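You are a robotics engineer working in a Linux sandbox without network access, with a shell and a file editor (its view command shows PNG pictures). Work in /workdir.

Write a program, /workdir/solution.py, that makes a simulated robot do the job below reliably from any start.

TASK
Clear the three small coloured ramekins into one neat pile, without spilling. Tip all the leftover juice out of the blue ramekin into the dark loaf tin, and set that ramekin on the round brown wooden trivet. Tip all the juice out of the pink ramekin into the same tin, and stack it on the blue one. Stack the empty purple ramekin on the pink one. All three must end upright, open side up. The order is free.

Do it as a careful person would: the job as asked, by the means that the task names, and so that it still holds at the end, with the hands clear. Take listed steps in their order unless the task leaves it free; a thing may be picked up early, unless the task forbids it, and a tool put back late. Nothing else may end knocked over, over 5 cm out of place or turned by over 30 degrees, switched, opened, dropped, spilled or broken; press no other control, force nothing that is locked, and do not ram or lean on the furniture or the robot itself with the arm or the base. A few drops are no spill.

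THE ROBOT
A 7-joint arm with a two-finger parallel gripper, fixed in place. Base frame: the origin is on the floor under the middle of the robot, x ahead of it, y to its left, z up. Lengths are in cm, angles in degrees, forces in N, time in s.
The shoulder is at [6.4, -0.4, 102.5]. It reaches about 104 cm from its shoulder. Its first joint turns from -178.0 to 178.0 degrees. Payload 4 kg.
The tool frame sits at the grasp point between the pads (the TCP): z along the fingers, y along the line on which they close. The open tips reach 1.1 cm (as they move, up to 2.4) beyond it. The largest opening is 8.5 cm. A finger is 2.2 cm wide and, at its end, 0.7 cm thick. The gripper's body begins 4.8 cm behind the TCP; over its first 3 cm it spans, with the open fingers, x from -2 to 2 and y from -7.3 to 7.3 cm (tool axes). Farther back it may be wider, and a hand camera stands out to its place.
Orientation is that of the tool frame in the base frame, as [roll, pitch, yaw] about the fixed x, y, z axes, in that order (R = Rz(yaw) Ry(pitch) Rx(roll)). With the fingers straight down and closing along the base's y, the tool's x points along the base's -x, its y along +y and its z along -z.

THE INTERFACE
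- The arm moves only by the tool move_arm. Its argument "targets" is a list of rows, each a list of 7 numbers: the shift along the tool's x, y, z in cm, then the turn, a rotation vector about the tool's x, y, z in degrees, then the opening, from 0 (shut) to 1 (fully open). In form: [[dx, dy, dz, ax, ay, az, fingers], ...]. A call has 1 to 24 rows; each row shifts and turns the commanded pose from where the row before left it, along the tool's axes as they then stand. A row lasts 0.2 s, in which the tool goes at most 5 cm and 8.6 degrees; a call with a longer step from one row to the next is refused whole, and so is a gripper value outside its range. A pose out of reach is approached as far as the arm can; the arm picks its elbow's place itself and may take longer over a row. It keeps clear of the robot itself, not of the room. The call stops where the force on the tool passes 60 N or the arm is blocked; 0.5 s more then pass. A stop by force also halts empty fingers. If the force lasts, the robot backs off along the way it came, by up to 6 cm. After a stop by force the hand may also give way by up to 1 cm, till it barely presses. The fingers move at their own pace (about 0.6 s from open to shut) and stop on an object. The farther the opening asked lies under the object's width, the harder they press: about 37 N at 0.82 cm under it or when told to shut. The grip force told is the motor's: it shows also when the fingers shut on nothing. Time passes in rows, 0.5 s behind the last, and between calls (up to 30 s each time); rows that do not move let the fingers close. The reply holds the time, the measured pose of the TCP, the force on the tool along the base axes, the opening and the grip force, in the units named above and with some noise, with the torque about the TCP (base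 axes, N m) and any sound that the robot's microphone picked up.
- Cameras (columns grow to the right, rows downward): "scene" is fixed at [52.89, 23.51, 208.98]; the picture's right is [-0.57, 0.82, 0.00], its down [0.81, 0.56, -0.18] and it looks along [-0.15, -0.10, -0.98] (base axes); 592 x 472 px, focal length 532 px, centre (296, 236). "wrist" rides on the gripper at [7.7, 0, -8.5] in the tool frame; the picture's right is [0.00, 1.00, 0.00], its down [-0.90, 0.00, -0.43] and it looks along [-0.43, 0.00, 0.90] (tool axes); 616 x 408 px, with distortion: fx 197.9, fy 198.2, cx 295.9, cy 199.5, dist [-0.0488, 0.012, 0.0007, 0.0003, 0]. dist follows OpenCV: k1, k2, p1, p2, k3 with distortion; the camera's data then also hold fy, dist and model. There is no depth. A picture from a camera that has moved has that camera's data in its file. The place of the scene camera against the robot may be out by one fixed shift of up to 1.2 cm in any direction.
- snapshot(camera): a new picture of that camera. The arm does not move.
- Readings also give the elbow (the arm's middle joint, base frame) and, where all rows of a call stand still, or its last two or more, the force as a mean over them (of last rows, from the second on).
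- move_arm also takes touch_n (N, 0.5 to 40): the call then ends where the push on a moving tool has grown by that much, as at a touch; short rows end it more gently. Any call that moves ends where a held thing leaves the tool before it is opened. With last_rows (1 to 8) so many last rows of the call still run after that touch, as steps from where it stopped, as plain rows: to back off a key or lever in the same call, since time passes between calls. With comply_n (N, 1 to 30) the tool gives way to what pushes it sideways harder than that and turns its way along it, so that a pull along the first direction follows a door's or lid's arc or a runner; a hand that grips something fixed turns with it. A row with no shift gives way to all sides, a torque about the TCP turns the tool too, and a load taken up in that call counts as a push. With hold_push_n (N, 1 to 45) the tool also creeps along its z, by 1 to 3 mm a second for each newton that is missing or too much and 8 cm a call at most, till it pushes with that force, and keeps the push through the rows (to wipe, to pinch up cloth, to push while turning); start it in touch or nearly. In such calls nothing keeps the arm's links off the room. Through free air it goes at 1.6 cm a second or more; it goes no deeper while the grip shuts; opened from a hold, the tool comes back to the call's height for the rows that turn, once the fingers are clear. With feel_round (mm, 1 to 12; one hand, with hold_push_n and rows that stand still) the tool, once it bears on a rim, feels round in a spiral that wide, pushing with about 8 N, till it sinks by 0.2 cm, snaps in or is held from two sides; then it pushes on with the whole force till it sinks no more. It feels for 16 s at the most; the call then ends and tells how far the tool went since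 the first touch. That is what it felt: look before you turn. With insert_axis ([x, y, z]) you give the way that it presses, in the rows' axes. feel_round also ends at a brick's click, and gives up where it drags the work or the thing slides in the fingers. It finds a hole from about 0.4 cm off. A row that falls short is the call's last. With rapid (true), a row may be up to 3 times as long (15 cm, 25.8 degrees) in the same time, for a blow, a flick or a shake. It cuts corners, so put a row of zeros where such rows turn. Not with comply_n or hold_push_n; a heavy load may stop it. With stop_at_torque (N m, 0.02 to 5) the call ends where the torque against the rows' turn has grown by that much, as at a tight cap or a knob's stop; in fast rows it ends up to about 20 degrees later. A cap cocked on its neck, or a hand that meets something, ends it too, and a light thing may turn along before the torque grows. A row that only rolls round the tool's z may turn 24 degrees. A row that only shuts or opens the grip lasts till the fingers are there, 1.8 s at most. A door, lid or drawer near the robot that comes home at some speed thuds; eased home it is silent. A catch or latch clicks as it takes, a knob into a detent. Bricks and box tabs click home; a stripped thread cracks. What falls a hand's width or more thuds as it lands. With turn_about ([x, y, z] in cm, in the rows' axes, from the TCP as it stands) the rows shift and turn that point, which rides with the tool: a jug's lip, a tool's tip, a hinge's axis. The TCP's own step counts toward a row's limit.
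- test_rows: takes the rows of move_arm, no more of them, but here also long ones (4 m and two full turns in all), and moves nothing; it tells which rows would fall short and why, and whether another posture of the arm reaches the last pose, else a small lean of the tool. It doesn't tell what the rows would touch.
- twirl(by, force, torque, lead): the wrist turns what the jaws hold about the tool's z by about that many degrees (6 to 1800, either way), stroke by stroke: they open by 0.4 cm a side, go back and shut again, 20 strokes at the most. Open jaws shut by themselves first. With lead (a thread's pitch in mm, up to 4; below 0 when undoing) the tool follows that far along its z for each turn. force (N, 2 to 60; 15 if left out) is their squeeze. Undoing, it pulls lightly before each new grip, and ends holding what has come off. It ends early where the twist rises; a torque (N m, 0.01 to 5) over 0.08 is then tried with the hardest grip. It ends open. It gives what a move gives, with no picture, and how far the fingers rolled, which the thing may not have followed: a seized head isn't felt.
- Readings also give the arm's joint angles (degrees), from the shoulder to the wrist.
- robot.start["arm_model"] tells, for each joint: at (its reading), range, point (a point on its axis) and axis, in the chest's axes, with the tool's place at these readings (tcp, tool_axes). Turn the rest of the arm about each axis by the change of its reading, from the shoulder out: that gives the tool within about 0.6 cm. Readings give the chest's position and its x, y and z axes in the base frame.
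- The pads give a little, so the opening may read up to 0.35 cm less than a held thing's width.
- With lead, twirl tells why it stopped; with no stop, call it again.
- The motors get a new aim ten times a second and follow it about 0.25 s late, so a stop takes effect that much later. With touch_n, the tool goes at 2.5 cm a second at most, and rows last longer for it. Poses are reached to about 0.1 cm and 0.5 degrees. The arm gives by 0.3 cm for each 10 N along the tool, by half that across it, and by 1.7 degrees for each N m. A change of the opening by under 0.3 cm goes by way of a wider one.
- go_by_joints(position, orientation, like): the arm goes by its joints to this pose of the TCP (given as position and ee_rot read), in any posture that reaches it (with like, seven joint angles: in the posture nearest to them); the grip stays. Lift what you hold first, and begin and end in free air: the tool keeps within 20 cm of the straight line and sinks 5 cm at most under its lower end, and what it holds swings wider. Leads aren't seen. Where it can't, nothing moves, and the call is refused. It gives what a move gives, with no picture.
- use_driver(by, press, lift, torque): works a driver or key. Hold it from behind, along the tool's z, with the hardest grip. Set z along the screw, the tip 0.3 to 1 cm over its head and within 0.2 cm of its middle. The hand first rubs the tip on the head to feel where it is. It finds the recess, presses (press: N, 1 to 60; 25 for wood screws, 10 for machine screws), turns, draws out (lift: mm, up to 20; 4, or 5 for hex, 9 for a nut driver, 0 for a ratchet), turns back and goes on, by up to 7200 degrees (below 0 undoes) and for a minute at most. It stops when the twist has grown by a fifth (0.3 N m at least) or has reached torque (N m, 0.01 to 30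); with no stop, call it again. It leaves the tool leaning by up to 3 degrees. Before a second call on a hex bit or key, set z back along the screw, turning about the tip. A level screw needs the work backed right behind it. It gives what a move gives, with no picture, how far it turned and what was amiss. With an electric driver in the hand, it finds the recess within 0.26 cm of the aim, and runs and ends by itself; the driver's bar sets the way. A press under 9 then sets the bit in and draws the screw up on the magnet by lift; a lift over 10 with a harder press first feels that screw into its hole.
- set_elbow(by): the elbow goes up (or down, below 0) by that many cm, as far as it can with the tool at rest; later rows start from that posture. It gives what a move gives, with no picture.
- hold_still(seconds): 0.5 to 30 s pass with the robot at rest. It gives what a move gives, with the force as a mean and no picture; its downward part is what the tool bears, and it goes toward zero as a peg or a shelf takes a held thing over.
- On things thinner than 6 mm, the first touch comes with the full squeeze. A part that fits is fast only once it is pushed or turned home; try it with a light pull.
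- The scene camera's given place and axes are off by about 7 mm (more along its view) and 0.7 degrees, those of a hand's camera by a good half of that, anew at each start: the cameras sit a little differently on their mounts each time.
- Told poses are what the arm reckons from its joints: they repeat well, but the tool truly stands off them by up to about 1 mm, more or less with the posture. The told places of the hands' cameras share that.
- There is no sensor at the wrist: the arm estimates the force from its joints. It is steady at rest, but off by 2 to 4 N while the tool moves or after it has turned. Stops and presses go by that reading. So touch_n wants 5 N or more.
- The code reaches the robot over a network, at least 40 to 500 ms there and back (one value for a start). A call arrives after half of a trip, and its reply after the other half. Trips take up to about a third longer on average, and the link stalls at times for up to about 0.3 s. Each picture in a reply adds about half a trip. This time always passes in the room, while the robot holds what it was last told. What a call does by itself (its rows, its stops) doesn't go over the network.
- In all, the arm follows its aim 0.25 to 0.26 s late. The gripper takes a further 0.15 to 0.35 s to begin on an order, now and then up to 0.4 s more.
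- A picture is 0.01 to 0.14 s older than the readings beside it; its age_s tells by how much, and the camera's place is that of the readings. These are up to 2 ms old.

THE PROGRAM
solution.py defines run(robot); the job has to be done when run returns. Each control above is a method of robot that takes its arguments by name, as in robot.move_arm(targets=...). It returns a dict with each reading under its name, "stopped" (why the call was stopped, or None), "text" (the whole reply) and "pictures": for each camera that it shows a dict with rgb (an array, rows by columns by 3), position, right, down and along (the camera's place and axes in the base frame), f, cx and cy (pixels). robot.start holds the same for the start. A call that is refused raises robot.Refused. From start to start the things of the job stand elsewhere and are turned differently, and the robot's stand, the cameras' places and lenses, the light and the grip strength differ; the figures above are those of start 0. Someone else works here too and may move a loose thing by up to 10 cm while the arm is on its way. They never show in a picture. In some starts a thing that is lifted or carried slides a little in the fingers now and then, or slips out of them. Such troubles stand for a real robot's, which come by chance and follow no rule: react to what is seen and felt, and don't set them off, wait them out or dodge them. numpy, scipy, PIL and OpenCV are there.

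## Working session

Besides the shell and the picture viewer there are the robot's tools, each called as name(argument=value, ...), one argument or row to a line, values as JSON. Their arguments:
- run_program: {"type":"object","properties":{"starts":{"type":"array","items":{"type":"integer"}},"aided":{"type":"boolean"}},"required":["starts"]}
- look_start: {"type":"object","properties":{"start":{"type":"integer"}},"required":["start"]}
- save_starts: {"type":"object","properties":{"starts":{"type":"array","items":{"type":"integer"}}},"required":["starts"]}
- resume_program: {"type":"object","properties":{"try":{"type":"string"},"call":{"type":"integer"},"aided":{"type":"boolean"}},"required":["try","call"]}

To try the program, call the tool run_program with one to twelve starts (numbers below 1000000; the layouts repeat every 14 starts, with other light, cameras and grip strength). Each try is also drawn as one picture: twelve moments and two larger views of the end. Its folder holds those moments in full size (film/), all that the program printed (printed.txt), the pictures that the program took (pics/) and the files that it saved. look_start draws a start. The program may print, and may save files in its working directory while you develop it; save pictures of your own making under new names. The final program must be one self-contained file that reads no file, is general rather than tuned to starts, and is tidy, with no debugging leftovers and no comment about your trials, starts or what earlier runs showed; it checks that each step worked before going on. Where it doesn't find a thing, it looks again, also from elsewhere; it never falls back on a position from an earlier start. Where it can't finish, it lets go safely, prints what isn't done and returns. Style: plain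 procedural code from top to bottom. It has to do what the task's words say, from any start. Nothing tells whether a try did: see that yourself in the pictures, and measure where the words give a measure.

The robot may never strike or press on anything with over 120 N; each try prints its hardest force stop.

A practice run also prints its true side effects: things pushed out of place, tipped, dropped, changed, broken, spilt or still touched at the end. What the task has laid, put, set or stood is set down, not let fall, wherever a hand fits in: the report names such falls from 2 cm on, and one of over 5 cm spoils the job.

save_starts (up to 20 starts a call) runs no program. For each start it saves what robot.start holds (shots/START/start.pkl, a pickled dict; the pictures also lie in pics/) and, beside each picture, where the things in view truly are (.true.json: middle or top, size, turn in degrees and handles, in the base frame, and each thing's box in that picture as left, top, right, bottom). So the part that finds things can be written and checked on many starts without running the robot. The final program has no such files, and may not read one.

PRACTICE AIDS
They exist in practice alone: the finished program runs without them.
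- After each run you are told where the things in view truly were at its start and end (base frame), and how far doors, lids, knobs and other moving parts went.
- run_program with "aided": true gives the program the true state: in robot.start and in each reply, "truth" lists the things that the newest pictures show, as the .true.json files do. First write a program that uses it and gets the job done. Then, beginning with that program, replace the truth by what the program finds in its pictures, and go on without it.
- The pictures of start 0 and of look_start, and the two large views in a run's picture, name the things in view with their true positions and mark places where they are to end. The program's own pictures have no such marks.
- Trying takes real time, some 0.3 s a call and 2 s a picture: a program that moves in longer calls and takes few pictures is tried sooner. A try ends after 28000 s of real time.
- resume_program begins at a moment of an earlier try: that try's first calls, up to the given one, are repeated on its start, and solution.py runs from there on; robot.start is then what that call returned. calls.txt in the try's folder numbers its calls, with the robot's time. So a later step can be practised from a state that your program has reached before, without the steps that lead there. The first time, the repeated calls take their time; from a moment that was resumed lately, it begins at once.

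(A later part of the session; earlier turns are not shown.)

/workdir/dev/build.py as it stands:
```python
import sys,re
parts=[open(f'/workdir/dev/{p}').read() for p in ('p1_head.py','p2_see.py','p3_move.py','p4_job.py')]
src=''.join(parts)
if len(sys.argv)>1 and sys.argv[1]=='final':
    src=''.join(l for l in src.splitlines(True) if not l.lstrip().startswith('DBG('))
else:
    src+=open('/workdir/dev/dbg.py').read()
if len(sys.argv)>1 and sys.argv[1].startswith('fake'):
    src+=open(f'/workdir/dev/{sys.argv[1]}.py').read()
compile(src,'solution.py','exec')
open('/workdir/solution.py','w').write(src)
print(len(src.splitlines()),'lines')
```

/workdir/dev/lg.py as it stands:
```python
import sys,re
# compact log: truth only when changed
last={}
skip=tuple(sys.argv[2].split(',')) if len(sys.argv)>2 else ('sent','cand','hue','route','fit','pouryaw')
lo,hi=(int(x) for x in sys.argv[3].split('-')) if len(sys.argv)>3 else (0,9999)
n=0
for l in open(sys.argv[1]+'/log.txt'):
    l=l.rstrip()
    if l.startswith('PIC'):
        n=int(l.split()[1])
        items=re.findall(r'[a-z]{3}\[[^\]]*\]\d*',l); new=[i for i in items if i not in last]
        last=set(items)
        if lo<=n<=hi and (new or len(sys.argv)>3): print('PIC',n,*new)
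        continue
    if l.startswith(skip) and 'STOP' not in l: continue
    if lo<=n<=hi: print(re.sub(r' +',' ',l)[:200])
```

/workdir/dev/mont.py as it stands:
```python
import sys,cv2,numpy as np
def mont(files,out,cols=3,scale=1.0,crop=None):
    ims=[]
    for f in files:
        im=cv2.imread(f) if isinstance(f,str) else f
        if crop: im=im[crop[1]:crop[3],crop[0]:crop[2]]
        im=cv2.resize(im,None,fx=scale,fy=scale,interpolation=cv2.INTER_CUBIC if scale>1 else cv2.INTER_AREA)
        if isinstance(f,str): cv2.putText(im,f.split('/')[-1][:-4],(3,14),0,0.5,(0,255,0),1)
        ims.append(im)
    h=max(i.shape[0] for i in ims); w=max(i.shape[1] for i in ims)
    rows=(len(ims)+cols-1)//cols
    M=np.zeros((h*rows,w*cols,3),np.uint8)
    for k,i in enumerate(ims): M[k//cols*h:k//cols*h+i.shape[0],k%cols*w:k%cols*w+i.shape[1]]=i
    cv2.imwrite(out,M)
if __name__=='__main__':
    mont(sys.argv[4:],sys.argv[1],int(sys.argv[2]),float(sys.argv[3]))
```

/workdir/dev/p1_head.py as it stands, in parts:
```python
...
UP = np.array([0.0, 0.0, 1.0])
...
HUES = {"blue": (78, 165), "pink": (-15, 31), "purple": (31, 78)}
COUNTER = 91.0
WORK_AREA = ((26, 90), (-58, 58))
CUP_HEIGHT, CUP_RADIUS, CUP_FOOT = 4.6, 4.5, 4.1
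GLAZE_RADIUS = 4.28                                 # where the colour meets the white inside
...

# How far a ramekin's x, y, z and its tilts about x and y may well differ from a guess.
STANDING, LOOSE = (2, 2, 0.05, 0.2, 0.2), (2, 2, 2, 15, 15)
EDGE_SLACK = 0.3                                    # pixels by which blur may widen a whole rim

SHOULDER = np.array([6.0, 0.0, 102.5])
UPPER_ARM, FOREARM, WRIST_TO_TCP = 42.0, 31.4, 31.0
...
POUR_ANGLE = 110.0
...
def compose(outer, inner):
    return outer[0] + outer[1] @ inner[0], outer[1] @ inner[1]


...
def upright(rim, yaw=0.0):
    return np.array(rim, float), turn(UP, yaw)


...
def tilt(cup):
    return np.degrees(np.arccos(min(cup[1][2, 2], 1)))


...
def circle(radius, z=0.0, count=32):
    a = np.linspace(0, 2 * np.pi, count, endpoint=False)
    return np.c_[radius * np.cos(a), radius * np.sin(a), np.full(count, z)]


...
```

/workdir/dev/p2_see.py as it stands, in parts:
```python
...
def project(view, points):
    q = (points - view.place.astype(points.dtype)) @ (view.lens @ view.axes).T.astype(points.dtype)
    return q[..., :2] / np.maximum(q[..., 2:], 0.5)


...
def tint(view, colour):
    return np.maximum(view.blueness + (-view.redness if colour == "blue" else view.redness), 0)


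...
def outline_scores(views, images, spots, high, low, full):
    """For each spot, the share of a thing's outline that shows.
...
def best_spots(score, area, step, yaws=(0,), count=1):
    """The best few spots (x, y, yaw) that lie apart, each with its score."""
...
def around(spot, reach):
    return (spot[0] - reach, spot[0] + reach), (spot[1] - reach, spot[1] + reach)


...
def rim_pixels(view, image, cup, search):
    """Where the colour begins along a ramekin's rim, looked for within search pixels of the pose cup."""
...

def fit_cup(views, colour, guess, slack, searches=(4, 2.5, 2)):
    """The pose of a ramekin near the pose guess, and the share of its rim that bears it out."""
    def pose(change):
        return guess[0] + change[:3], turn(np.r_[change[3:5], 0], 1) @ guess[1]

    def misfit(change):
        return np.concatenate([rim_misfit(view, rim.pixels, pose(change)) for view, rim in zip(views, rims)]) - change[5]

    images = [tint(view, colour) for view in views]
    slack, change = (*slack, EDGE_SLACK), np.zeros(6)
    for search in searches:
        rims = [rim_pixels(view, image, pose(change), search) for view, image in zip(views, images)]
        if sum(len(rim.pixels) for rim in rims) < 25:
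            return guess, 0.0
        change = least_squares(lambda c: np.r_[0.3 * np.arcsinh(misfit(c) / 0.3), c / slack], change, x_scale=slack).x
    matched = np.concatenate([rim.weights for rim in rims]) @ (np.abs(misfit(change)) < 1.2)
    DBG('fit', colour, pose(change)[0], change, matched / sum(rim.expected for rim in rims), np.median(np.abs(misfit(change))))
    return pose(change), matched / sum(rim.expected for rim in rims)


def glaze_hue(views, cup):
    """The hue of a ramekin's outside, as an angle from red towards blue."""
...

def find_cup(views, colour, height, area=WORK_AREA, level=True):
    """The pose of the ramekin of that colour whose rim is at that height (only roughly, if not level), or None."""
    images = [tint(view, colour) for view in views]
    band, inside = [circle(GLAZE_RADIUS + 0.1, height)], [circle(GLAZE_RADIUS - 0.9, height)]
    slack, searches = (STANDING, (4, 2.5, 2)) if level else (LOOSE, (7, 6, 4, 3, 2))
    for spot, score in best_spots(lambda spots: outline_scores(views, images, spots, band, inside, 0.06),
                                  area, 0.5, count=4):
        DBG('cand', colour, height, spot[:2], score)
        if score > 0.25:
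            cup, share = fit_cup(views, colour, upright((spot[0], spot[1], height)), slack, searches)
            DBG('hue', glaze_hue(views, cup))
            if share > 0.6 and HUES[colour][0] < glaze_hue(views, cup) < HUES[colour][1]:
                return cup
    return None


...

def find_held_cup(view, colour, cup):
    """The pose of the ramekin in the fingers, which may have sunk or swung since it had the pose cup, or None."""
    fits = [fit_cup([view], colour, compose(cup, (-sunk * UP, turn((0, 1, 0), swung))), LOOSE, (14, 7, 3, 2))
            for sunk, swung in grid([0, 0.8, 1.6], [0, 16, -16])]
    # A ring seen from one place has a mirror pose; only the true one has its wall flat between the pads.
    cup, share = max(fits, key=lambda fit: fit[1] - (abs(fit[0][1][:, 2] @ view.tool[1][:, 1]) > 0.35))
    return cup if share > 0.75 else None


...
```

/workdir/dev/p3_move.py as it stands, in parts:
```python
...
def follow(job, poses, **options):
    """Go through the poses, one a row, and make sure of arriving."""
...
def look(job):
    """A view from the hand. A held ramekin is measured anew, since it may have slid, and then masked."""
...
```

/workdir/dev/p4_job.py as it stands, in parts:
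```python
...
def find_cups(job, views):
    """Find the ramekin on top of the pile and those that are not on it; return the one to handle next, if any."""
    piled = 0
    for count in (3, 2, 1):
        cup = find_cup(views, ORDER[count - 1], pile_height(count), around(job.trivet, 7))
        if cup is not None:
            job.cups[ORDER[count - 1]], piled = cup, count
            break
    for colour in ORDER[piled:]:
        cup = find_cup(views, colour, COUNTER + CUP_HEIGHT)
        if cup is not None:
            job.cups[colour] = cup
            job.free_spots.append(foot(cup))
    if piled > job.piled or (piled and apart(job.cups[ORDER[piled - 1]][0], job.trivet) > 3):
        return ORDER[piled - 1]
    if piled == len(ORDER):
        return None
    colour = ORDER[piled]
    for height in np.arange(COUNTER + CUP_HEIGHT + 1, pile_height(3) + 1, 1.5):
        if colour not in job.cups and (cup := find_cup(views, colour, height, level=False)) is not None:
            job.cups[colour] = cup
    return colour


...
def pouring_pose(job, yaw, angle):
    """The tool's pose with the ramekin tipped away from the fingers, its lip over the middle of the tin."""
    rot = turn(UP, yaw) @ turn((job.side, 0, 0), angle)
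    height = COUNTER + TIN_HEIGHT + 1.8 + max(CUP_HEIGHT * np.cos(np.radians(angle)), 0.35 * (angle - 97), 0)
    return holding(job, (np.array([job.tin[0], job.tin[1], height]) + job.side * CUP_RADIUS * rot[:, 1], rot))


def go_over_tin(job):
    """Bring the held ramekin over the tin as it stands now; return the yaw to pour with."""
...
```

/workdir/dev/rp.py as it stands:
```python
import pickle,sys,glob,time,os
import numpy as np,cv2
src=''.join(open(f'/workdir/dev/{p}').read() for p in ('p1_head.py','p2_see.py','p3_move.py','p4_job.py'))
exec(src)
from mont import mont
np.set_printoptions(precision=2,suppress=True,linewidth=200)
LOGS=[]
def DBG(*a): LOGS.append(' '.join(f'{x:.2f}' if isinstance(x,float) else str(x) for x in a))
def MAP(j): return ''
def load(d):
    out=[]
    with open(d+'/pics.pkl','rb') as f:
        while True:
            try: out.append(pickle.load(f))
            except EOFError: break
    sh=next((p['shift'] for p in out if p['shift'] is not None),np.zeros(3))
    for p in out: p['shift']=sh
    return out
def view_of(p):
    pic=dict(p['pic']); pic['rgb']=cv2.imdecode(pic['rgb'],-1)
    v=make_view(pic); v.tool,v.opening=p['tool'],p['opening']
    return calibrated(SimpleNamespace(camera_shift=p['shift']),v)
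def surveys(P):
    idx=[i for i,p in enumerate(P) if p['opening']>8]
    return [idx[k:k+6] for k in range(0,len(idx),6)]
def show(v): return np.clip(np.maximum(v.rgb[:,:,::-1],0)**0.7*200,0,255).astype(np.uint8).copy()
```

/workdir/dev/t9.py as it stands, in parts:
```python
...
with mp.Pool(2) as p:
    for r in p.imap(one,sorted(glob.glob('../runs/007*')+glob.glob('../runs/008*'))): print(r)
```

```bash
cd /workdir && python3 dev/lg.py runs/009_start63 sent,cand,hue,route,fit,pouryaw,gap,shift | cut -c1-170 | head -90; for d in runs/009*; do echo -n "$d: "; grep -h "^gap (" $d/log.txt | tr -d '()' | awk '{print $2}' | sort -g | head -3 | tr '\n' ' '; echo; done
```

```text
begin
PIC 0 ram[70.4, -4.9, 93.3]0 loa[44.9, 21.7, 94.5]0 woo[53.0, -37.0, 92.8] ram[43.5, -14.6, 93.3]0 ram[38.2, -33.9, 93.3]0
tin [ 45.75 21.25 160. ] 0.71 [0.95 0.94 0.65 0.54]
trivet [ 52.8 -36.4] 0.93 0.67
survey blue [ 45.75 21.25 160. ] [ 52.8 -36.4 92.8] {blue: ([70.64 -4.75 95.63] 0.05), pink: ([ 43.63 -14.43 95.58] 0.07), purple: ([ 38.08 -33.56 95.6 ] 0.05)}
grip blue 1 {1: (0.61 25.79), -1: (1.63 -54.21)}
PIC 8 ram[70.6, -4.9, 102.9]2
held [ 70.54 -4.93 102.91] [ 0.1 -0.04 0.1 ] [-2.07 -0.79 0.51] juice 0.95
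SETBACK fake slide
aside [70.64 -4.75 91.03] 25.80
sent 21 {touch_n: 6} t=66.9 p=[68.34, -1.15, 96.23] op=0.77 F=[0.2, -1.7, -0.5] q=[-8, 32, -3, 83, -13, 43, 40] el=138 STOP stopped in row 15: the force on the tool chang
PIC 9 ram[70.6, -4.6, 93.3]0
tin [ 45.75 21.25 160. ] 0.72 [0.95 0.94 0.65 0.56]
trivet [ 52.8 -36.4] 0.93 0.67
survey blue [ 45.75 21.25 160. ] [ 52.8 -36.4 92.8] {pink: ([ 43.62 -14.43 95.57] 0.06), purple: ([ 38.08 -33.59 95.59] 0.05), blue: ([70.73 -4.4 96. ] 8.00)}
grip blue 1 {1: (0.47 26.11), -1: (2.36 -73.89)}
SETBACK the wall of the blue ramekin is not between the fingers
tin [ 45.75 21.25 160. ] 0.71 [0.95 0.94 0.65 0.56]
trivet [ 52.8 -36.4] 0.93 0.68
survey blue [ 45.75 21.25 160. ] [ 52.8 -36.4 92.8] {blue: ([70.89 -4.47 95.64] 0.05), pink: ([ 43.62 -14.4 95.59] 0.07), purple: ([ 38.08 -33.56 95.59] 0.04)}
grip blue 1 {1: (0.71 26.06), -1: (1.32 -53.94)}
PIC 25 ram[70.7, -4.5, 102.9]2
held [ 70.72 -4.56 102.89] [ 0.07 -0.02 0.1 ] [-2.16 -0.56 -0.27] juice 0.96
PIC 26 ram[44.2, 4.1, 107.5]0
held [ 44.22 4.07 107.46] [ 0.09 -0.01 0.03] [-2.73 -1.96 -0.17] juice 0.89
tin [ 45.38 21.25 160. ] 0.79 [0.93 0.58 0.58 0.56]
PIC 27 ram[44.7, 25.8, 102.1]1
held [ 44.71 25.75 102.22] [0.09 0.01 0.2 ] [-1.94 -1.17 -0.17] juice 0.71
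tin [ 44.62 21.12 163. ] 0.98 [1. 0.96 0.9 0.67]
SETBACK fake slide
aside [70.88 -4.46 91.04] 26.06
sent 21 {touch_n: 6} t=193.6 p=[68.53, -0.93, 96.4] op=0.72 F=[-1.3, -0.3, -2.2] q=[-26, 37, -34, 81, 16, 45, 19] el=136 STOP stopped in row 15: the force on the tool cha
PIC 28 ram[70.9, -4.4, 93.3]0
tin [ 45.75 21.25 160. ] 0.72 [0.95 0.94 0.65 0.56]
trivet [ 52.8 -36.4] 0.94 0.67
survey blue [ 45.75 21.25 160. ] [ 52.8 -36.4 92.8] {blue: ([71.09 -4.31 95.65] 0.05), pink: ([ 43.62 -14.41 95.58] 0.06), purple: ([ 38.09 -33.54 95.59] 0.05)}
grip blue 1 {1: (0.86 36.22), -1: (1.30 -53.78)}
PIC 36 ram[71.0, -4.2, 102.7]1
held [ 71.04 -4.25 102.69] [ 0.21 -0.06 0.09] [-2.13 -0.92 0.38] juice 0.95
PIC 37 ram[38.3, 18.2, 107.5]1
held [ 38.36 18.16 107.5 ] [ 0.25 -0.06 0.07] [-2.32 -0.38 0.37] juice 0.75
tin [ 45.25 21.5 160. ] 1.00 [0.99 0.99 0.84 0.82]
PIC 38 ram[44.6, 26.1, 102.2]1
held [ 44.6 26.02 102.21] [ 0.23 -0.02 0.1 ] [-2.66 -1.09 0.3 ] juice 0.71
tin [ 45.25 21.38 160. ] 0.98 [1. 0.9 0.87 0.67]
PIC 39 ram[44.9, 26.1, 101.6]7
held [ 44.88 26.02 101.57] [ 0.27 -0.09 -0.46] [-2.5 -7.96 0.45] juice 0.00
PIC 40 ram[49.3, -42.3, 102.6]4
held [ 49.14 -42.32 102.53] [ 0.24 -0.18 -0.58] [ -1.56 -10.76 0.75] juice 0.00
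trivet [ 53.6 -37.3] 0.96 0.48
PIC 41 ram[44.0, -35.9, 102.8]1
held [ 43.87 -35.93 102.8 ] [ 0.27 -0.13 -0.57] [ -1.05 -10.97 0.73] juice 0.00
trivet [ 52.8 -37.1] 0.96 0.63
PIC 42 ram[53.0, -37.1, 98.1]1
held [ 52.84 -37.03 98.16] [ 0.23 -0.1 -0.52] [ -0.19 -10.19 0.8 ] juice 0.00
trivet [ 53.4 -36.9] 1.00 0.56
sent 10 {touch_n: 6} t=289.9 p=[55.05, -33.41, 98.56] op=0.67 F=[0.4, 0.7, 0.7] q=[-15, 33, 29, 78, -13, 58, 6] el=138 STOP stopped in row 8: the force on the tool change
PIC 43 ram[52.9, -37.1, 95.1]0
held [ 52.71 -37.11 95.05] [ 0.25 -0.16 -0.61] [ -1. -10.66 0.88] juice 0.00
foot True [-0.1 -0.05 -0.05] 0.97
stacked [-0. 0. 4.59]
tin [ 45.62 21.38 160. ] 0.69 [0.93 0.72 0.64 0.55]
trivet [ 52.8 -36.4] 0.77 0.63
survey pink [ 45.62 21.38 160. ] [ 52.8 -36.4 92.8] {blue: ([ 52.73 -36.89 97.39] 0.03), pink: ([ 43.64 -14.41 95.59] 0.06), purple: ([ 38.1 -33.57 95.59] 0.05)}
grip pink 1 {1: (0.25 -20.95), -1: (0.24 -20.95)}
PIC 53 ram[43.6, -14.7, 102.8]1
held [ 43.54 -14.72 102.82] [ 0.05 -0.07 0.11] [-0.47 -0.75 -0.07] juice 0.97
PIC 54 ram[38.5, 18.5, 107.6]4
held [ 38.57 18.48 107.72] [ 0.29 -0.08 0.12] [ 0.24 -5.2 0.04] juice 0.84
tin [ 45.25 21.38 161. ] 0.95 [0.97 0.92 0.88 0.84]
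PIC 55 ram[44.8, 25.8, 102.0]4
held [ 44.78 25.71 101.99] [ 0.25 -0.11 -0.02] [-0.37 -9.98 0.11] juice 0.84
tin [ 44.5 20.62 165. ] 0.94 [1. 0.88 0.84 0.78]
PIC 56 ram[44.5, 26.0, 102.1]1
held [ 44.54 25.92 102.04] [ 0.27 -0.12 -0.09] [-0.75 -9.83 -0.01] juice 0.00
PIC 57 ram[49.3, -45.7, 102.4]5
held [ 49.23 -45.75 102.41] [ 0.18 -0.13 -0.36] [ 0.48 -15.59 0.16] juice 0.00
trivet [ 53.4 -36.9] 0.89 0.44
PIC 58 ram[43.3, -35.8, 102.7]2
held [ 43.18 -35.8 102.77] [ 0.18 -0.18 -0.31] [ 0.31 -15.6 0.13] juice 0.00
trivet [ 52.76 -37.12] 0.95 0.52
PIC 59 ram[52.9, -37.2, 102.7]1
held [ 52.76 -37.21 102.7 ] [ 0.18 -0.15 -0.3 ] [ 0.82 -15.09 0.2 ] juice 0.00
trivet [ 53.56 -37.12] 1.00 0.51
sent 10 {touch_n: 6} t=382.1 p=[55.32, -33.63, 102.99] op=0.67 F=[-0.1, 0.8, 0.3] q=[-17, 35, 28, 64, -12, 74, 5] el=137 STOP stopped in row 7: the force on the tool chan
PIC 60 ram[53.0, -37.3, 99.8]1
held [ 52.89 -37.26 99.81] [ 0.14 -0.19 -0.32] [ 0.64 -15.35 0.21] juice 0.00
foot True [ 0.07 -0.07 0.11] 0.40
PIC 61 ram[53.0, -37.3, 99.7]0
stacked [ 0.12 -0.05 4.59]
runs/009_start63: 2.50 2.51 2.51 
runs/009_start64: 2.02 2.38 2.38 
```

View /workdir/runs/009_start63/film.png

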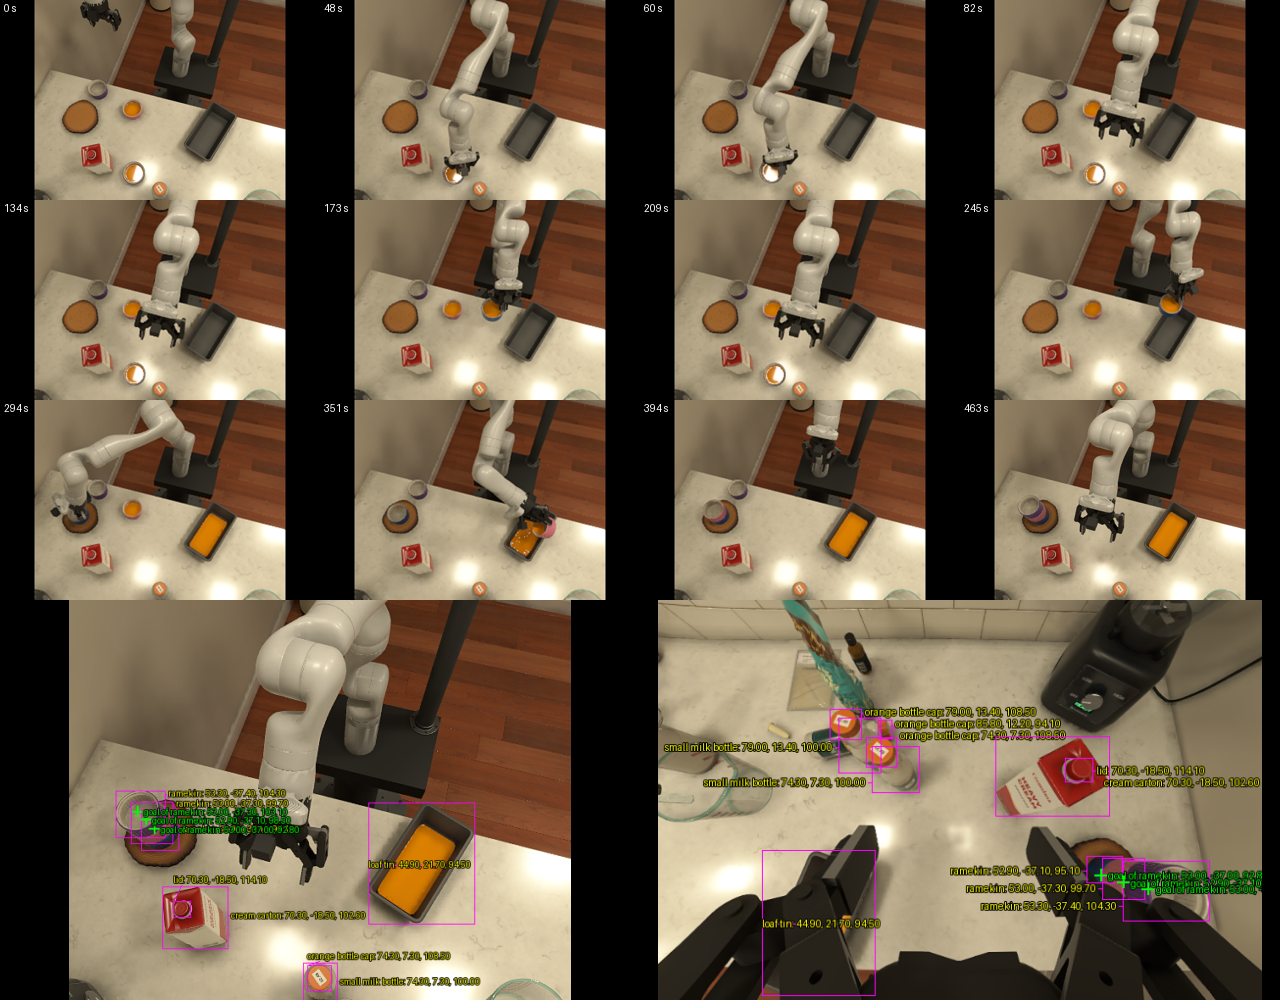

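```bash
cd /workdir && awk '/^PIC 9 /,/^SETBACK the wall/' runs/009_start63/log.txt | grep -E "^(cand|fit|hue|PIC 1[5-6]|SETB|sent.*touch)" | sed 's/  */ /g' | cut -c1-130; cd dev; cat > t7.py <<'E'
from rp import *
d='../runs/009_start63'
P=load(d); S=surveys(P)
V=[view_of(P[i]) for i in S[1]]
cup=upright((70.6,-4.6,95.6))
ims=[];ims2=[]
for v in V:
    im=show(v); t=tint(v,'blue'); c=project(v,cup[0][None])[0]
    x0,y0=int(c[0])-40,int(c[1])-40
    x0=max(x0,0);y0=max(y0,0)
    Z=3
    a=cv2.resize(im[y0:y0+80,x0:x0+80],None,fx=Z,fy=Z,interpolation=cv2.INTER_CUBIC)
    b=cv2.resize(np.clip(t[y0:y0+80,x0:x0+80]*1200,0,255).astype(np.uint8),None,fx=Z,fy=Z,interpolation=cv2.INTER_NEAREST); b=cv2.cvtColor(b,cv2.COLOR_GRAY2BGR)
    r=rim_pixels(v,t,cup,4)
    for p in r.pixels: cv2.circle(b,tuple(np.round((p-(x0,y0)+0.5)*Z).astype(int)),1,(0,0,255),-1)
    for p in project(v,cup[0]+circle(GLAZE_RADIUS,0,40)): cv2.circle(b,tuple(np.round((p-(x0,y0)+0.5)*Z).astype(int)),1,(0,255,0),-1)
    ims.append(a);ims2.append(b)
mont(ims+ims2,'../pics/z.png',6)
E
python3 t7.py
```

```text
cand purple 106.60 [ 54.93 -32.78] 0.02
cand purple 106.60 [ 47.3 -33.15] 0.02
cand purple 106.60 [ 57.8 -32.9] 0.02
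cand purple 106.60 [ 51.43 -32.4 ] 0.02
cand pink 102.00 [ 47.68 -29.53] 0.10
cand pink 102.00 [ 54.8 -29.65] 0.04
cand pink 102.00 [ 51.55 -29.78] 0.03
cand pink 102.00 [ 56.3 -37.9] 0.03
cand blue 97.40 [ 45.8 -29.4] 0.06
cand blue 97.40 [ 45.3 -32.03] 0.01
cand blue 97.40 [ 48.05 -40.15] 0.01
cand blue 97.40 [ 55.18 -29.78] 0.01
cand blue 95.60 [70.75 -4.38] 0.49
fit blue [70.86 -4.42 95.63] [ 0.11 -0.05 0.03 0.05 0.01 0.87] 0.59 0.36
hue 107.79
cand blue 95.60 [ 38.12 -33. ] 0.36
fit blue [ 38.09 -33.64 95.59] [-0.03 -0.64 -0.01 -0.02 -0. -0.1 ] 0.77 0.25
hue 60.27
cand blue 95.60 [89.38 21.25] 0.28
fit blue [88.82 20.72 95.6 ] [-0.56 -0.53 0. -0. 0. -0.13] 0.10 0.46
hue 96.82
cand blue 95.60 [79.75 25.38] 0.27
fit blue [79.56 25.93 95.6 ] [-0.19 0.56 0. 0. -0.01 0.04] 0.14 0.50
hue 134.54
cand pink 95.60 [ 43.62 -14.25] 0.90
fit pink [ 43.62 -14.43 95.57] [-0.01 -0.18 -0.03 -0.04 0.04 -0.26] 0.80 0.40
hue 5.27
cand purple 95.60 [ 43.62 -14.25] 0.90
fit purple [ 43.62 -14.43 95.57] [-0.01 -0.18 -0.03 -0.04 0.04 -0.26] 0.80 0.40
hue 5.27
cand purple 95.60 [ 38. -33.38] 0.71
fit purple [ 38.08 -33.59 95.59] [ 0.08 -0.21 -0.01 -0.05 -0.01 -0.06] 0.94 0.30
hue 60.17
cand blue 96.60 [70.5 -4.25] 0.42
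fit blue [70.73 -4.4 96. ] [ 0.23 -0.15 -0.6 7.61 -2.46 0.75] 0.78 0.22
hue 104.72
PIC 15 ram[70.6, -4.6, 93.3]0 loa[44.9, 21.7, 94.5]0 woo[53.0, -37.0, 92.8] ram[43.5, -14.6, 93.3]0 ram[38.2, -33.9, 93.3]0
fit blue [70.54 -4.63 96.01] [-0.04 0.03 0. -0.04 0.01 0.05] 0.78 0.54
sent 8 {touch_n: 10} t=120.1 p=[68.31, -1.14, 96.85] op=2.52 F=[-0.2, -0.2, 0.7] q=[-17, 32, -10, 87, -21, 39, 48] el=138 
PIC 16 ram[70.6, -4.6, 93.3]0 loa[44.9, 21.7, 94.5]0 woo[53.0, -37.0, 92.8] ram[43.5, -14.6, 93.3]0 ram[38.2, -33.9, 93.3]0
fit blue [70.37 -4.78 96.03] [-0.07 -0.05 0.02 -0.04 0.01 0.1 ] 0.30 0.46
SETBACK the wall of the blue ramekin is not between the fingers
```

View /workdir/pics/z.png

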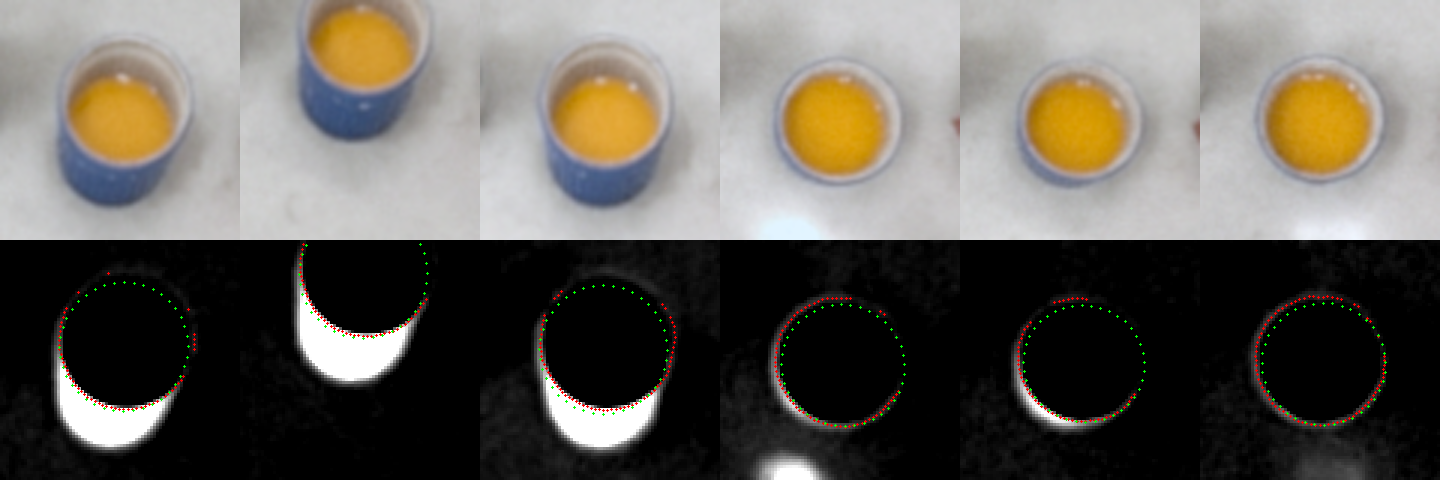

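```bash
cd /workdir && cat > dev/t10.py <<'E'
import re,glob,numpy as np
num=lambda s:[float(x) for x in re.findall(r'-?\d+\.?\d*',s)]
T,F=[],[]
for d in sorted(glob.glob('runs/00[789]*')+glob.glob('runs/01*')):
    L=open(d+'/log.txt').read().splitlines(); cands=[]
    for i,l in enumerate(L):
        if l.startswith('cand') and L[i+1].startswith('fit'):
            c=num(l); f=num(L[i+1]); cands.append((l.split()[1],c[0],c[-1],np.array(f[:3]),f[-2]))
        if l.startswith('survey'):
            cups={k:np.array(num(v)) for k,v in re.findall(r'(blue|pink|purple): \((\[[^\]]*\])',l)}
            for col,h,sc,p,sh in cands:
                near=[k for k,v in cups.items() if np.hypot(*(v-p)[:2])<1 and abs(v[2]-h)<1]
                if col in near: T.append((sh,sc,col,h,d[5:]))
                elif not near: F.append((sh,sc,col,h,d[5:],p))
            cands=[]
print(len(T),len(F))
for t in sorted(T)[:14]: print(t)
for t in sorted(F,key=lambda t:-t[0])[:14]: print(t)
print(sorted(t[1] for t in T)[:10])
E
python3 dev/t10.py
```

```text
163 227
(0.48, 0.52, 'blue', 95.6, '008_start48')
(0.52, 0.63, 'blue', 95.6, '008_start50')
(0.59, 0.49, 'blue', 95.6, '009_start63')
(0.61, 0.47, 'blue', 95.6, '009_start63')
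(0.62, 0.47, 'blue', 95.6, '009_start63')
(0.63, 0.42, 'blue', 97.4, '009_start63')
(0.66, 0.5, 'blue', 95.6, '009_start63')
(0.67, 0.66, 'purple', 106.6, '009_start63')
(0.67, 0.72, 'purple', 106.6, '008_start52')
(0.71, 0.71, 'pink', 102.0, '009_start63')
(0.72, 0.38, 'blue', 97.4, '008_start45')
(0.72, 0.49, 'blue', 96.6, '008_start50')
(0.75, 0.41, 'blue', 97.4, '008_start55')
(0.76, 0.44, 'blue', 97.4, '008_start52')
(1.0, 0.86, 'pink', 95.6, '007_start28', array([ 51.71, -11.43,  95.61]))
(1.0, 0.86, 'purple', 95.6, '007_start28', array([ 51.71, -11.43,  95.61]))
(1.0, 0.97, 'blue', 95.66, '007_start28', array([71.14, -2.76, 95.67]))
(1.0, 0.85, 'blue', 97.4, '007_start28', array([ 52.95, -32.26,  97.37]))
(1.0, 1.0, 'pink', 95.56, '007_start28', array([39.75,  4.67, 95.55]))
(1.0, 0.69, 'blue', 97.4, '007_start28', array([ 52.93, -32.31,  97.32]))
(1.0, 1.0, 'pink', 102.0, '007_start28', array([ 53.  , -32.22, 101.97]))
(1.0, 0.86, 'purple', 95.6, '007_start28', array([ 51.74, -11.4 ,  95.66]))
(1.0, 1.0, 'purple', 95.65, '007_start28', array([ 56.14, -17.26,  95.63]))
(1.0, 1.0, 'pink', 102.0, '007_start28', array([ 52.99, -32.27, 101.97]))
(1.0, 0.98, 'purple', 106.6, '007_start28', array([ 52.94, -32.34, 106.56]))
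(1.0, 0.84, 'purple', 95.6, '007_start29', array([ 57.83, -15.2 ,  95.58]))
(1.0, 0.98, 'blue', 95.68, '007_start29', array([71.09,  0.45, 95.73]))
(1.0, 0.91, 'purple', 95.6, '007_start29', array([ 57.78, -15.21,  95.56]))
[0.38, 0.38, 0.39, 0.4, 0.41, 0.42, 0.42, 0.42, 0.42, 0.43]
```

```bash
cd /workdir && sed -i 's/00\[789\]/00[89]/' dev/t10.py && python3 dev/t10.py | tail -16
```

```text
(0.76, 0.44, 'blue', 97.4, '008_start52')
(0.38, 0.38, 'pink', 102.0, '008_start53', array([ 51.68, -24.17, 101.99]))
(0.37, 0.32, 'pink', 102.0, '009_start63', array([ 50.61, -32.78, 102.  ]))
(0.33, 0.28, 'pink', 102.0, '008_start49', array([ 50.86, -32.6 , 102.  ]))
(0.33, 0.32, 'pink', 102.0, '008_start51', array([ 51.28, -28.52, 101.99]))
(0.33, 0.29, 'pink', 102.0, '008_start52', array([ 56.08, -28.04, 102.  ]))
(0.33, 0.31, 'purple', 106.6, '009_start64', array([ 50.16, -23.79, 106.6 ]))
(0.32, 0.29, 'pink', 102.0, '008_start45', array([ 50.5 , -32.22, 102.  ]))
(0.3, 0.3, 'purple', 106.6, '008_start47', array([ 50.86, -23.71, 106.59]))
(0.3, 0.32, 'pink', 102.0, '008_start50', array([ 51.58, -23.64, 102.  ]))
(0.3, 0.31, 'purple', 106.6, '008_start50', array([ 50.15, -23.44, 106.59]))
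(0.3, 0.26, 'pink', 102.0, '008_start54', array([ 55.59, -28.12, 101.99]))
(0.3, 0.32, 'pink', 102.0, '008_start56', array([ 50.49, -28.28, 101.99]))
(0.3, 0.27, 'purple', 106.6, '008_start56', array([ 50.34, -27.66, 106.59]))
(0.3, 0.27, 'pink', 102.0, '008_start62', array([ 60.85, -28.5 , 102.  ]))
[0.38, 0.38, 0.39, 0.4, 0.41, 0.42, 0.42, 0.42, 0.42, 0.43]
```

```bash
cd /workdir/dev && python3 - <<'E'
s=open('p2_see.py').read()
old=s[s.index('def find_cup('):s.index('def find_held_cup(')]
new='''def find_cup(views, colour, height, area=WORK_AREA, slack=STANDING):
    """The pose of the ramekin of that colour whose rim is at about that height, or None."""
    images = [tint(view, colour) for view in views]
    band, inside = [circle(GLAZE_RADIUS + 0.1, height)], [circle(GLAZE_RADIUS - 0.9, height)]
    spots = best_spots(lambda spots: outline_scores(views, images, spots, band, inside, 0.06), area, 0.5, count=4)
    fits = [fit_cup(views, colour, upright((x, y, height)), slack) for (x, y, _), score in spots if score > 0.22]
    DBG('cands', colour, height, np.array([score for _, score in spots]), np.array([(share, glaze_hue(views, cup)) for cup, share in fits]).ravel())
    for cup, share in sorted(fits, key=lambda fit: -fit[1]):
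        if share > (0.45 if slack == STANDING else 0.6) and HUES[colour][0] < glaze_hue(views, cup) < HUES[colour][1]:
            return cup
    return None


def refind_cup(view, colour, cup):
    """The pose of a ramekin that should be within a few cm of the pose cup, from one close view, or None."""
    images = [tint(view, colour)]
    band, inside = ([circle(GLAZE_RADIUS + grow) @ cup[1].T + cup[0][2] * UP] for grow in (0.1, -0.5))
    (x, y, _), _ = best_spots(lambda spots: outline_scores([view], images, spots, band, inside, 0.1),
                              around(cup[0], 3), 0.2)[0]
    cup, share = fit_cup([view], colour, (np.array([x, y, cup[0][2]]), cup[1]), STANDING if tilt(cup) < 1 else LOOSE)
    return cup if share > 0.6 else None


'''
s=s.replace(old,new)
s=s.replace("def fit_cup(views, colour, guess, slack, searches=(4, 2.5, 2)):","def fit_cup(views, colour, guess, slack):")
s=s.replace('''    slack, change = (*slack, EDGE_SLACK), np.zeros(6)
    for search in searches:
''','''    change = np.zeros(6)
    for search in (4, 2.5, 2) if slack == STANDING else (12, 7, 4, 3, 2):
''')
s=s.replace(", LOOSE, (14, 7, 3, 2))",", LOOSE)")
open('p2_see.py','w').write(s)
s=open('p1_head.py').read()
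old=s[s.index("# How far a ramekin's x"):s.index('SHOULDER =')]
s=s.replace(old,'''# How far a ramekin's x, y, z, its tilts about x and y, and the blur of its rim (pixels) may differ from a guess.
STANDING, LOOSE = (2, 2, 0.05, 0.2, 0.2, 0.3), (2, 2, 2, 15, 15, 0.3)

''')
open('p1_head.py','w').write(s)
s=open('p4_job.py').read()
s=s.replace("height, level=False)","height, slack=LOOSE)")
open('p4_job.py','w').write(s)
E
cat > t11.py <<'E'
from rp import *
import rp,multiprocessing as mp
def one(d):
    P=load(d); S=surveys(P); out=[]
    k=1 if d.endswith('63') else 0
    V=[view_of(P[i]) for i in S[k]]
    hov=[view_of(P[S[k][-1]+j]) for j in (1,2)]
    c=find_cup(V,'blue',COUNTER+CUP_HEIGHT)
    l=find_cup(V,'blue',COUNTER+CUP_HEIGHT+1,slack=LOOSE)
    r=f'{d[-7:]} level {c[0] if c else None} loose {l[0] if l else None} t{tilt(l) if l else -1:.1f}'
    for v in hov:
        if l is None: break
        LOGS.clear(); l=refind_cup(v,'blue',l)
        r+=f' > {l[0] if l else None} t{tilt(l) if l else -1:.1f} sh{LOGS[-1].split()[-2]}'
    return r
with mp.Pool(2) as p:
    for r in p.imap(one,[f'../runs/{n}' for n in ('009_start63','008_start50','008_start51','008_start55','007_start41','007_start39','008_start53','007_start32')]): print(r)
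E
export OMP_NUM_THREADS=1 OPENBLAS_NUM_THREADS=1; time python3 t11.py; sed -i "s/glob.glob('..\/runs\/007\*')+glob.glob('..\/runs\/008\*')/glob.glob('..\/runs\/007_start[24]*')+glob.glob('..\/runs\/008_start5[01]')+glob.glob('..\/runs\/009*')/" t9.py; time python3 t9.py
```

```text
start63 level [70.86 -4.42 95.63] loose [70.73 -4.4  96.  ] t8.0 > [70.68 -4.56 95.55] t1.4 sh1.00 > [70.65 -4.62 95.61] t0.4 sh1.00
start50 level [54.01  9.58 95.56] loose [54.01  9.57 95.5 ] t2.1 > [53.98  9.49 95.63] t3.8 sh1.00 > [54.03  9.47 95.54] t2.3 sh1.00
start51 level [73.64  0.39 95.68] loose [73.39  0.37 96.27] t5.5 > [73.36  0.25 95.75] t2.4 sh1.00 > [73.34  0.2  95.74] t1.8 sh1.00
start55 level [75.9   1.25 95.58] loose [75.76  1.25 96.02] t6.5 > [75.92  1.29 95.73] t0.5 sh1.00 > [75.94  1.29 95.7 ] t0.5 sh1.00
start41 level [75.82  1.36 95.59] loose [75.61  1.36 95.98] t8.2 > [75.8   1.34 95.53] t1.3 sh1.00 > [ 77.27   1.73 100.19] t36.5 sh0.69
start39 level [70.78  7.19 95.64] loose [70.61  7.1  96.18] t6.8 > [70.62  7.19 95.66] t1.8 sh1.00 > None t-1.0 sh0.58
start53 level [70.64  6.83 95.58] loose [70.58  6.81 95.71] t3.7 > [70.57  7.09 95.64] t2.7 sh1.00 > [70.58  7.12 95.62] t1.4 sh0.96
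start32 level [69.38 -6.94 95.54] loose [69.42 -6.97 95.4 ] t2.5 > [69.45 -7.14 95.5 ] t2.4 sh1.00 > [ 70.48  -7.82 100.8 ] t34.5 sh0.68
start28 shares [1. 1. 1. 1.] n 9 bias 0.00 err 0.27 bad []
start29 shares [0.92 0.97 0.97 0.97] n 9 bias 0.00 err 0.29 bad []
start41 shares [0.97 1.   1.   1.  ] n 9 bias 0.00 err 0.22 bad []
start50 shares [0.97 0.97 0.99 0.99] n 9 bias 0.01 err nan bad []
start51 shares [0.97 0.97 0.97 1.  ] n 9 bias 0.00 err nan bad []
start63 shares [0.85 0.9  0.92 0.93] n 9 bias 0.00 err 0.31 bad []
start64 shares [0.97 0.97 0.97 1.  ] n 9 bias 0.00 err 0.30 bad []
real	0m27.910s
user	0m50.525s
sys	0m3.384s

real	1m35.164s
user	3m0.026s
sys	0m0.473s
```

```bash
cd /workdir/dev && sed -i 's/return cup if share > 0.75 else None/return cup if share > 0.6 else None/' p2_see.py && cat > t12.py <<'E'
from rp import *
ims=[]
for d in sorted(glob.glob('../runs/'+sys.argv[1])):
    P=load(d); L=open(d+'/log.txt').read().splitlines(); n=None; prev=0
    for l in L:
        if l.startswith('PIC'): n=int(l.split()[1])
        if l.startswith('grip'): prev=0
        if l.startswith('held'):
            j=float(l.split()[-1])
            if prev>0.3 and j<0.3:
                v=view_of(P[n]); im=show(v); cup=compose(v.tool,P[n]['hold']); c=project(v,cup[0][None])[0].astype(int)
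                im=im[c[1]-85:c[1]+85,c[0]-85:c[0]+85].copy(); cv2.putText(im,d[-2:]+f' {j:.2f}',(2,14),0,0.45,(0,0,255),1); ims.append(im)
            prev=j
mont(ims,'../pics/z.png',7)
E
python3 t12.py '00[89]*'
```

```text
(no output)
```

View /workdir/pics/z.png

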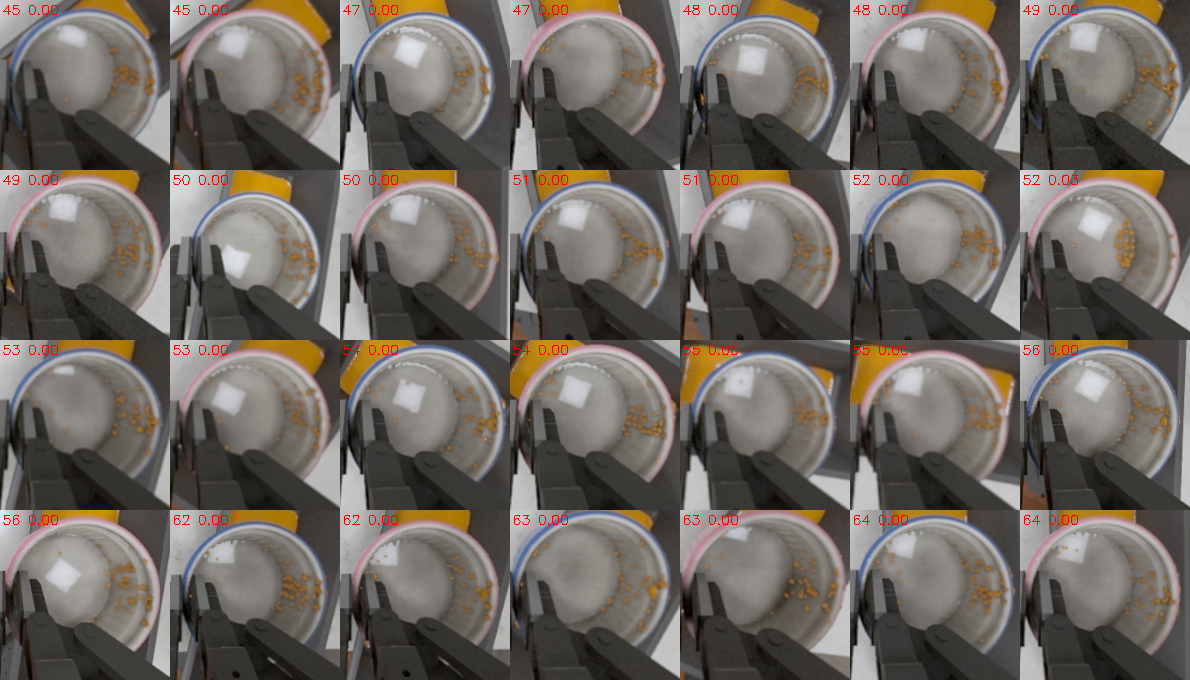

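```bash
cd /workdir/dev && cat > fake2.py <<'E'

def pour(job):
    global POUR_ANGLE
    yaw = go_over_tin(job)
    plan = ((110, 2.4), (110, 15), (125, 3), (125, 15)) if job.colour == "blue" else ((125, 2.4), (125, 15), (135, 5))
    for top, hold in plan:
        angles = np.r_[np.arange(0, 30, 5), np.linspace(30, top, 36)]
        follow(job, [pouring_pose(job, yaw, angle) for angle in angles[:18]])
        follow(job, [pouring_pose(job, yaw, angle) for angle in angles[18:]])
        job.reply = job.robot.hold_still(seconds=hold)
        follow(job, [pouring_pose(job, yaw, angle) for angle in np.linspace(top, 0, 24)[1:]])
        look(job)
        DBG('EXP', top, hold)
    job.full.discard(job.colour)
E
python3 build.py fake2
```

```text
934 lines
```

run_program(
  starts=[65],
  aided=true,
)

```text
start 65: the program ran to its end; ended at 431 s after 176 calls; force stops 0; side effects: none; picture: runs/010_start65/film.png
truly, at the start (base frame, cm): ramekin middle [73.2, 0.2, 93.3], turned 93.0 degrees; loaf tin middle [43.8, 25.0, 94.5], turned -153.0 degrees; wood slice trivet top [53.0, -32.0, 92.8], turned -90.0 degrees; ramekin middle [47.4, 6.3, 93.3], turned 90.0 degrees; ramekin middle [40.7, -17.1, 93.3], turned -92.0 degrees; wood slice trivet middle [53.0, -32.0, 91.9], turned -90.0 degrees
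truly, at the end (base frame, cm): ramekin middle [52.9, -32.1, 95.1], turned 21.0 degrees; loaf tin middle [43.8, 25.0, 94.5], turned -153.0 degrees; ramekin middle [52.9, -32.3, 99.7], turned 11.0 degrees; ramekin middle [53.1, -32.3, 104.3], turned -99.0 degrees; lid middle [70.3, -13.5, 114.1], turned -152.0 degrees; orange bottle cap middle [74.3, 12.3, 108.5], turned 178.0 degrees; cream carton middle [70.3, -13.5, 102.6], turned -152.0 degrees; orange bottle cap middle [79.0, 18.3, 108.5], turned -128.0 degrees; small milk bottle middle [74.3, 12.3, 100.0], turned 178.0 degrees; small milk bottle middle [79.0, 18.3, 100.0], turned -128.0 degrees; blender speed dial middle [89.1, -27.4, 101.2], turned to 0.0 degrees (shut 0.0, open 170.0); orange bottle cap middle [85.8, 17.1, 94.1], turned -165.0 degrees
truly, parts that move: blender speed dial turns from 0 (shut) to 170 (open) degrees: 0 at the start, 0 to 0 on the way, 0 at the end; blender rotor turns from 0 (shut) to 180 (open) degrees: -0 at the start, -0 to -0 on the way, -0 at the end
Setback: the pink ramekin slipped out of the fingers.
Done: the juice is in the tin and the three ramekins are piled on the trivet.
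```

```bash
cd /workdir/dev && grep -E "^(EXP|held|SETB|gap|sent.*STOP)" ../runs/010_start65/log.txt | sed 's/  */ /g' | cut -c1-130 | grep -B3 -E "EXP|SETB" ; cat > t13.py <<'E'
from rp import *
ims=[]
for d in sorted(glob.glob('../runs/'+sys.argv[1])):
    P=load(d); L=open(d+'/log.txt').read().splitlines(); n=None
    for l in L:
        if l.startswith('PIC'): n=int(l.split()[1])
        if l.startswith('EXP'):
            v=view_of(P[n]); im=show(v); cup=compose(v.tool,P[n]['hold']); c=project(v,cup[0][None])[0].astype(int)
            im=cv2.resize(im[c[1]-85:c[1]+85,c[0]-85:c[0]+85],None,fx=1.7,fy=1.7,interpolation=cv2.INTER_CUBIC); cv2.putText(im,l,(2,14),0,0.5,(0,0,255),1); ims.append(im)
mont(ims,'../pics/z.png',4)
E
python3 t13.py '010*'
```

```text
gap (3.22 11)
gap (3.31 11)
held [ 42.82 28.83 102.06] [0.03 0.01 0. ] [-0.61 0.16 0. ] juice 0.00
EXP 110 2.40
--
gap (3.02 11)
gap (3.11 11)
held [ 42.74 28.86 102.06] [ 0.02 -0.02 -0.03] [-0.63 -0.2 0.01] juice 0.00
EXP 110 15
--
gap (2.79 19)
gap (3.03 19)
held [ 42.74 28.99 102.08] [ 0.08 -0.01 -0.14] [-0.6 -0.36 0.09] juice 0.00
EXP 125 3
--
gap (2.66 19)
gap (2.91 19)
held [ 42.68 28.96 102.17] [ 0.07 -0.01 -0.16] [-0.61 -0.84 0.21] juice 0.00
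EXP 125 15
--
gap (2.37 0)
gap (2.78 0)
sent 8 {} t=218.2 p=[44.34, 9.18, 103.19] op=0.0 F=[-1.0, -1.2, 0.6] q=[11, -2, 6, 117, -16, 42, 44] el=145 STOP stopped in row 7:
SETBACK the pink ramekin slipped out of the fingers
--
gap (3.17 19)
gap (3.21 11)
held [ 42.71 28.86 102.14] [-0.08 -0. 0.36] [-0.48 -3.71 -0.35] juice 0.00
EXP 125 2.40
--
gap (2.45 19)
gap (2.70 19)
held [ 42.42 28.71 101.99] [-0.12 -0.04 0.3 ] [-1.04 -3.57 -0.33] juice 0.00
EXP 125 15
--
gap (2.34 19)
gap (2.36 19)
held [ 42.47 28.85 102.25] [-0.11 -0.02 0.35] [-0.97 -3.71 -0.32] juice 0.00
EXP 135 5
```

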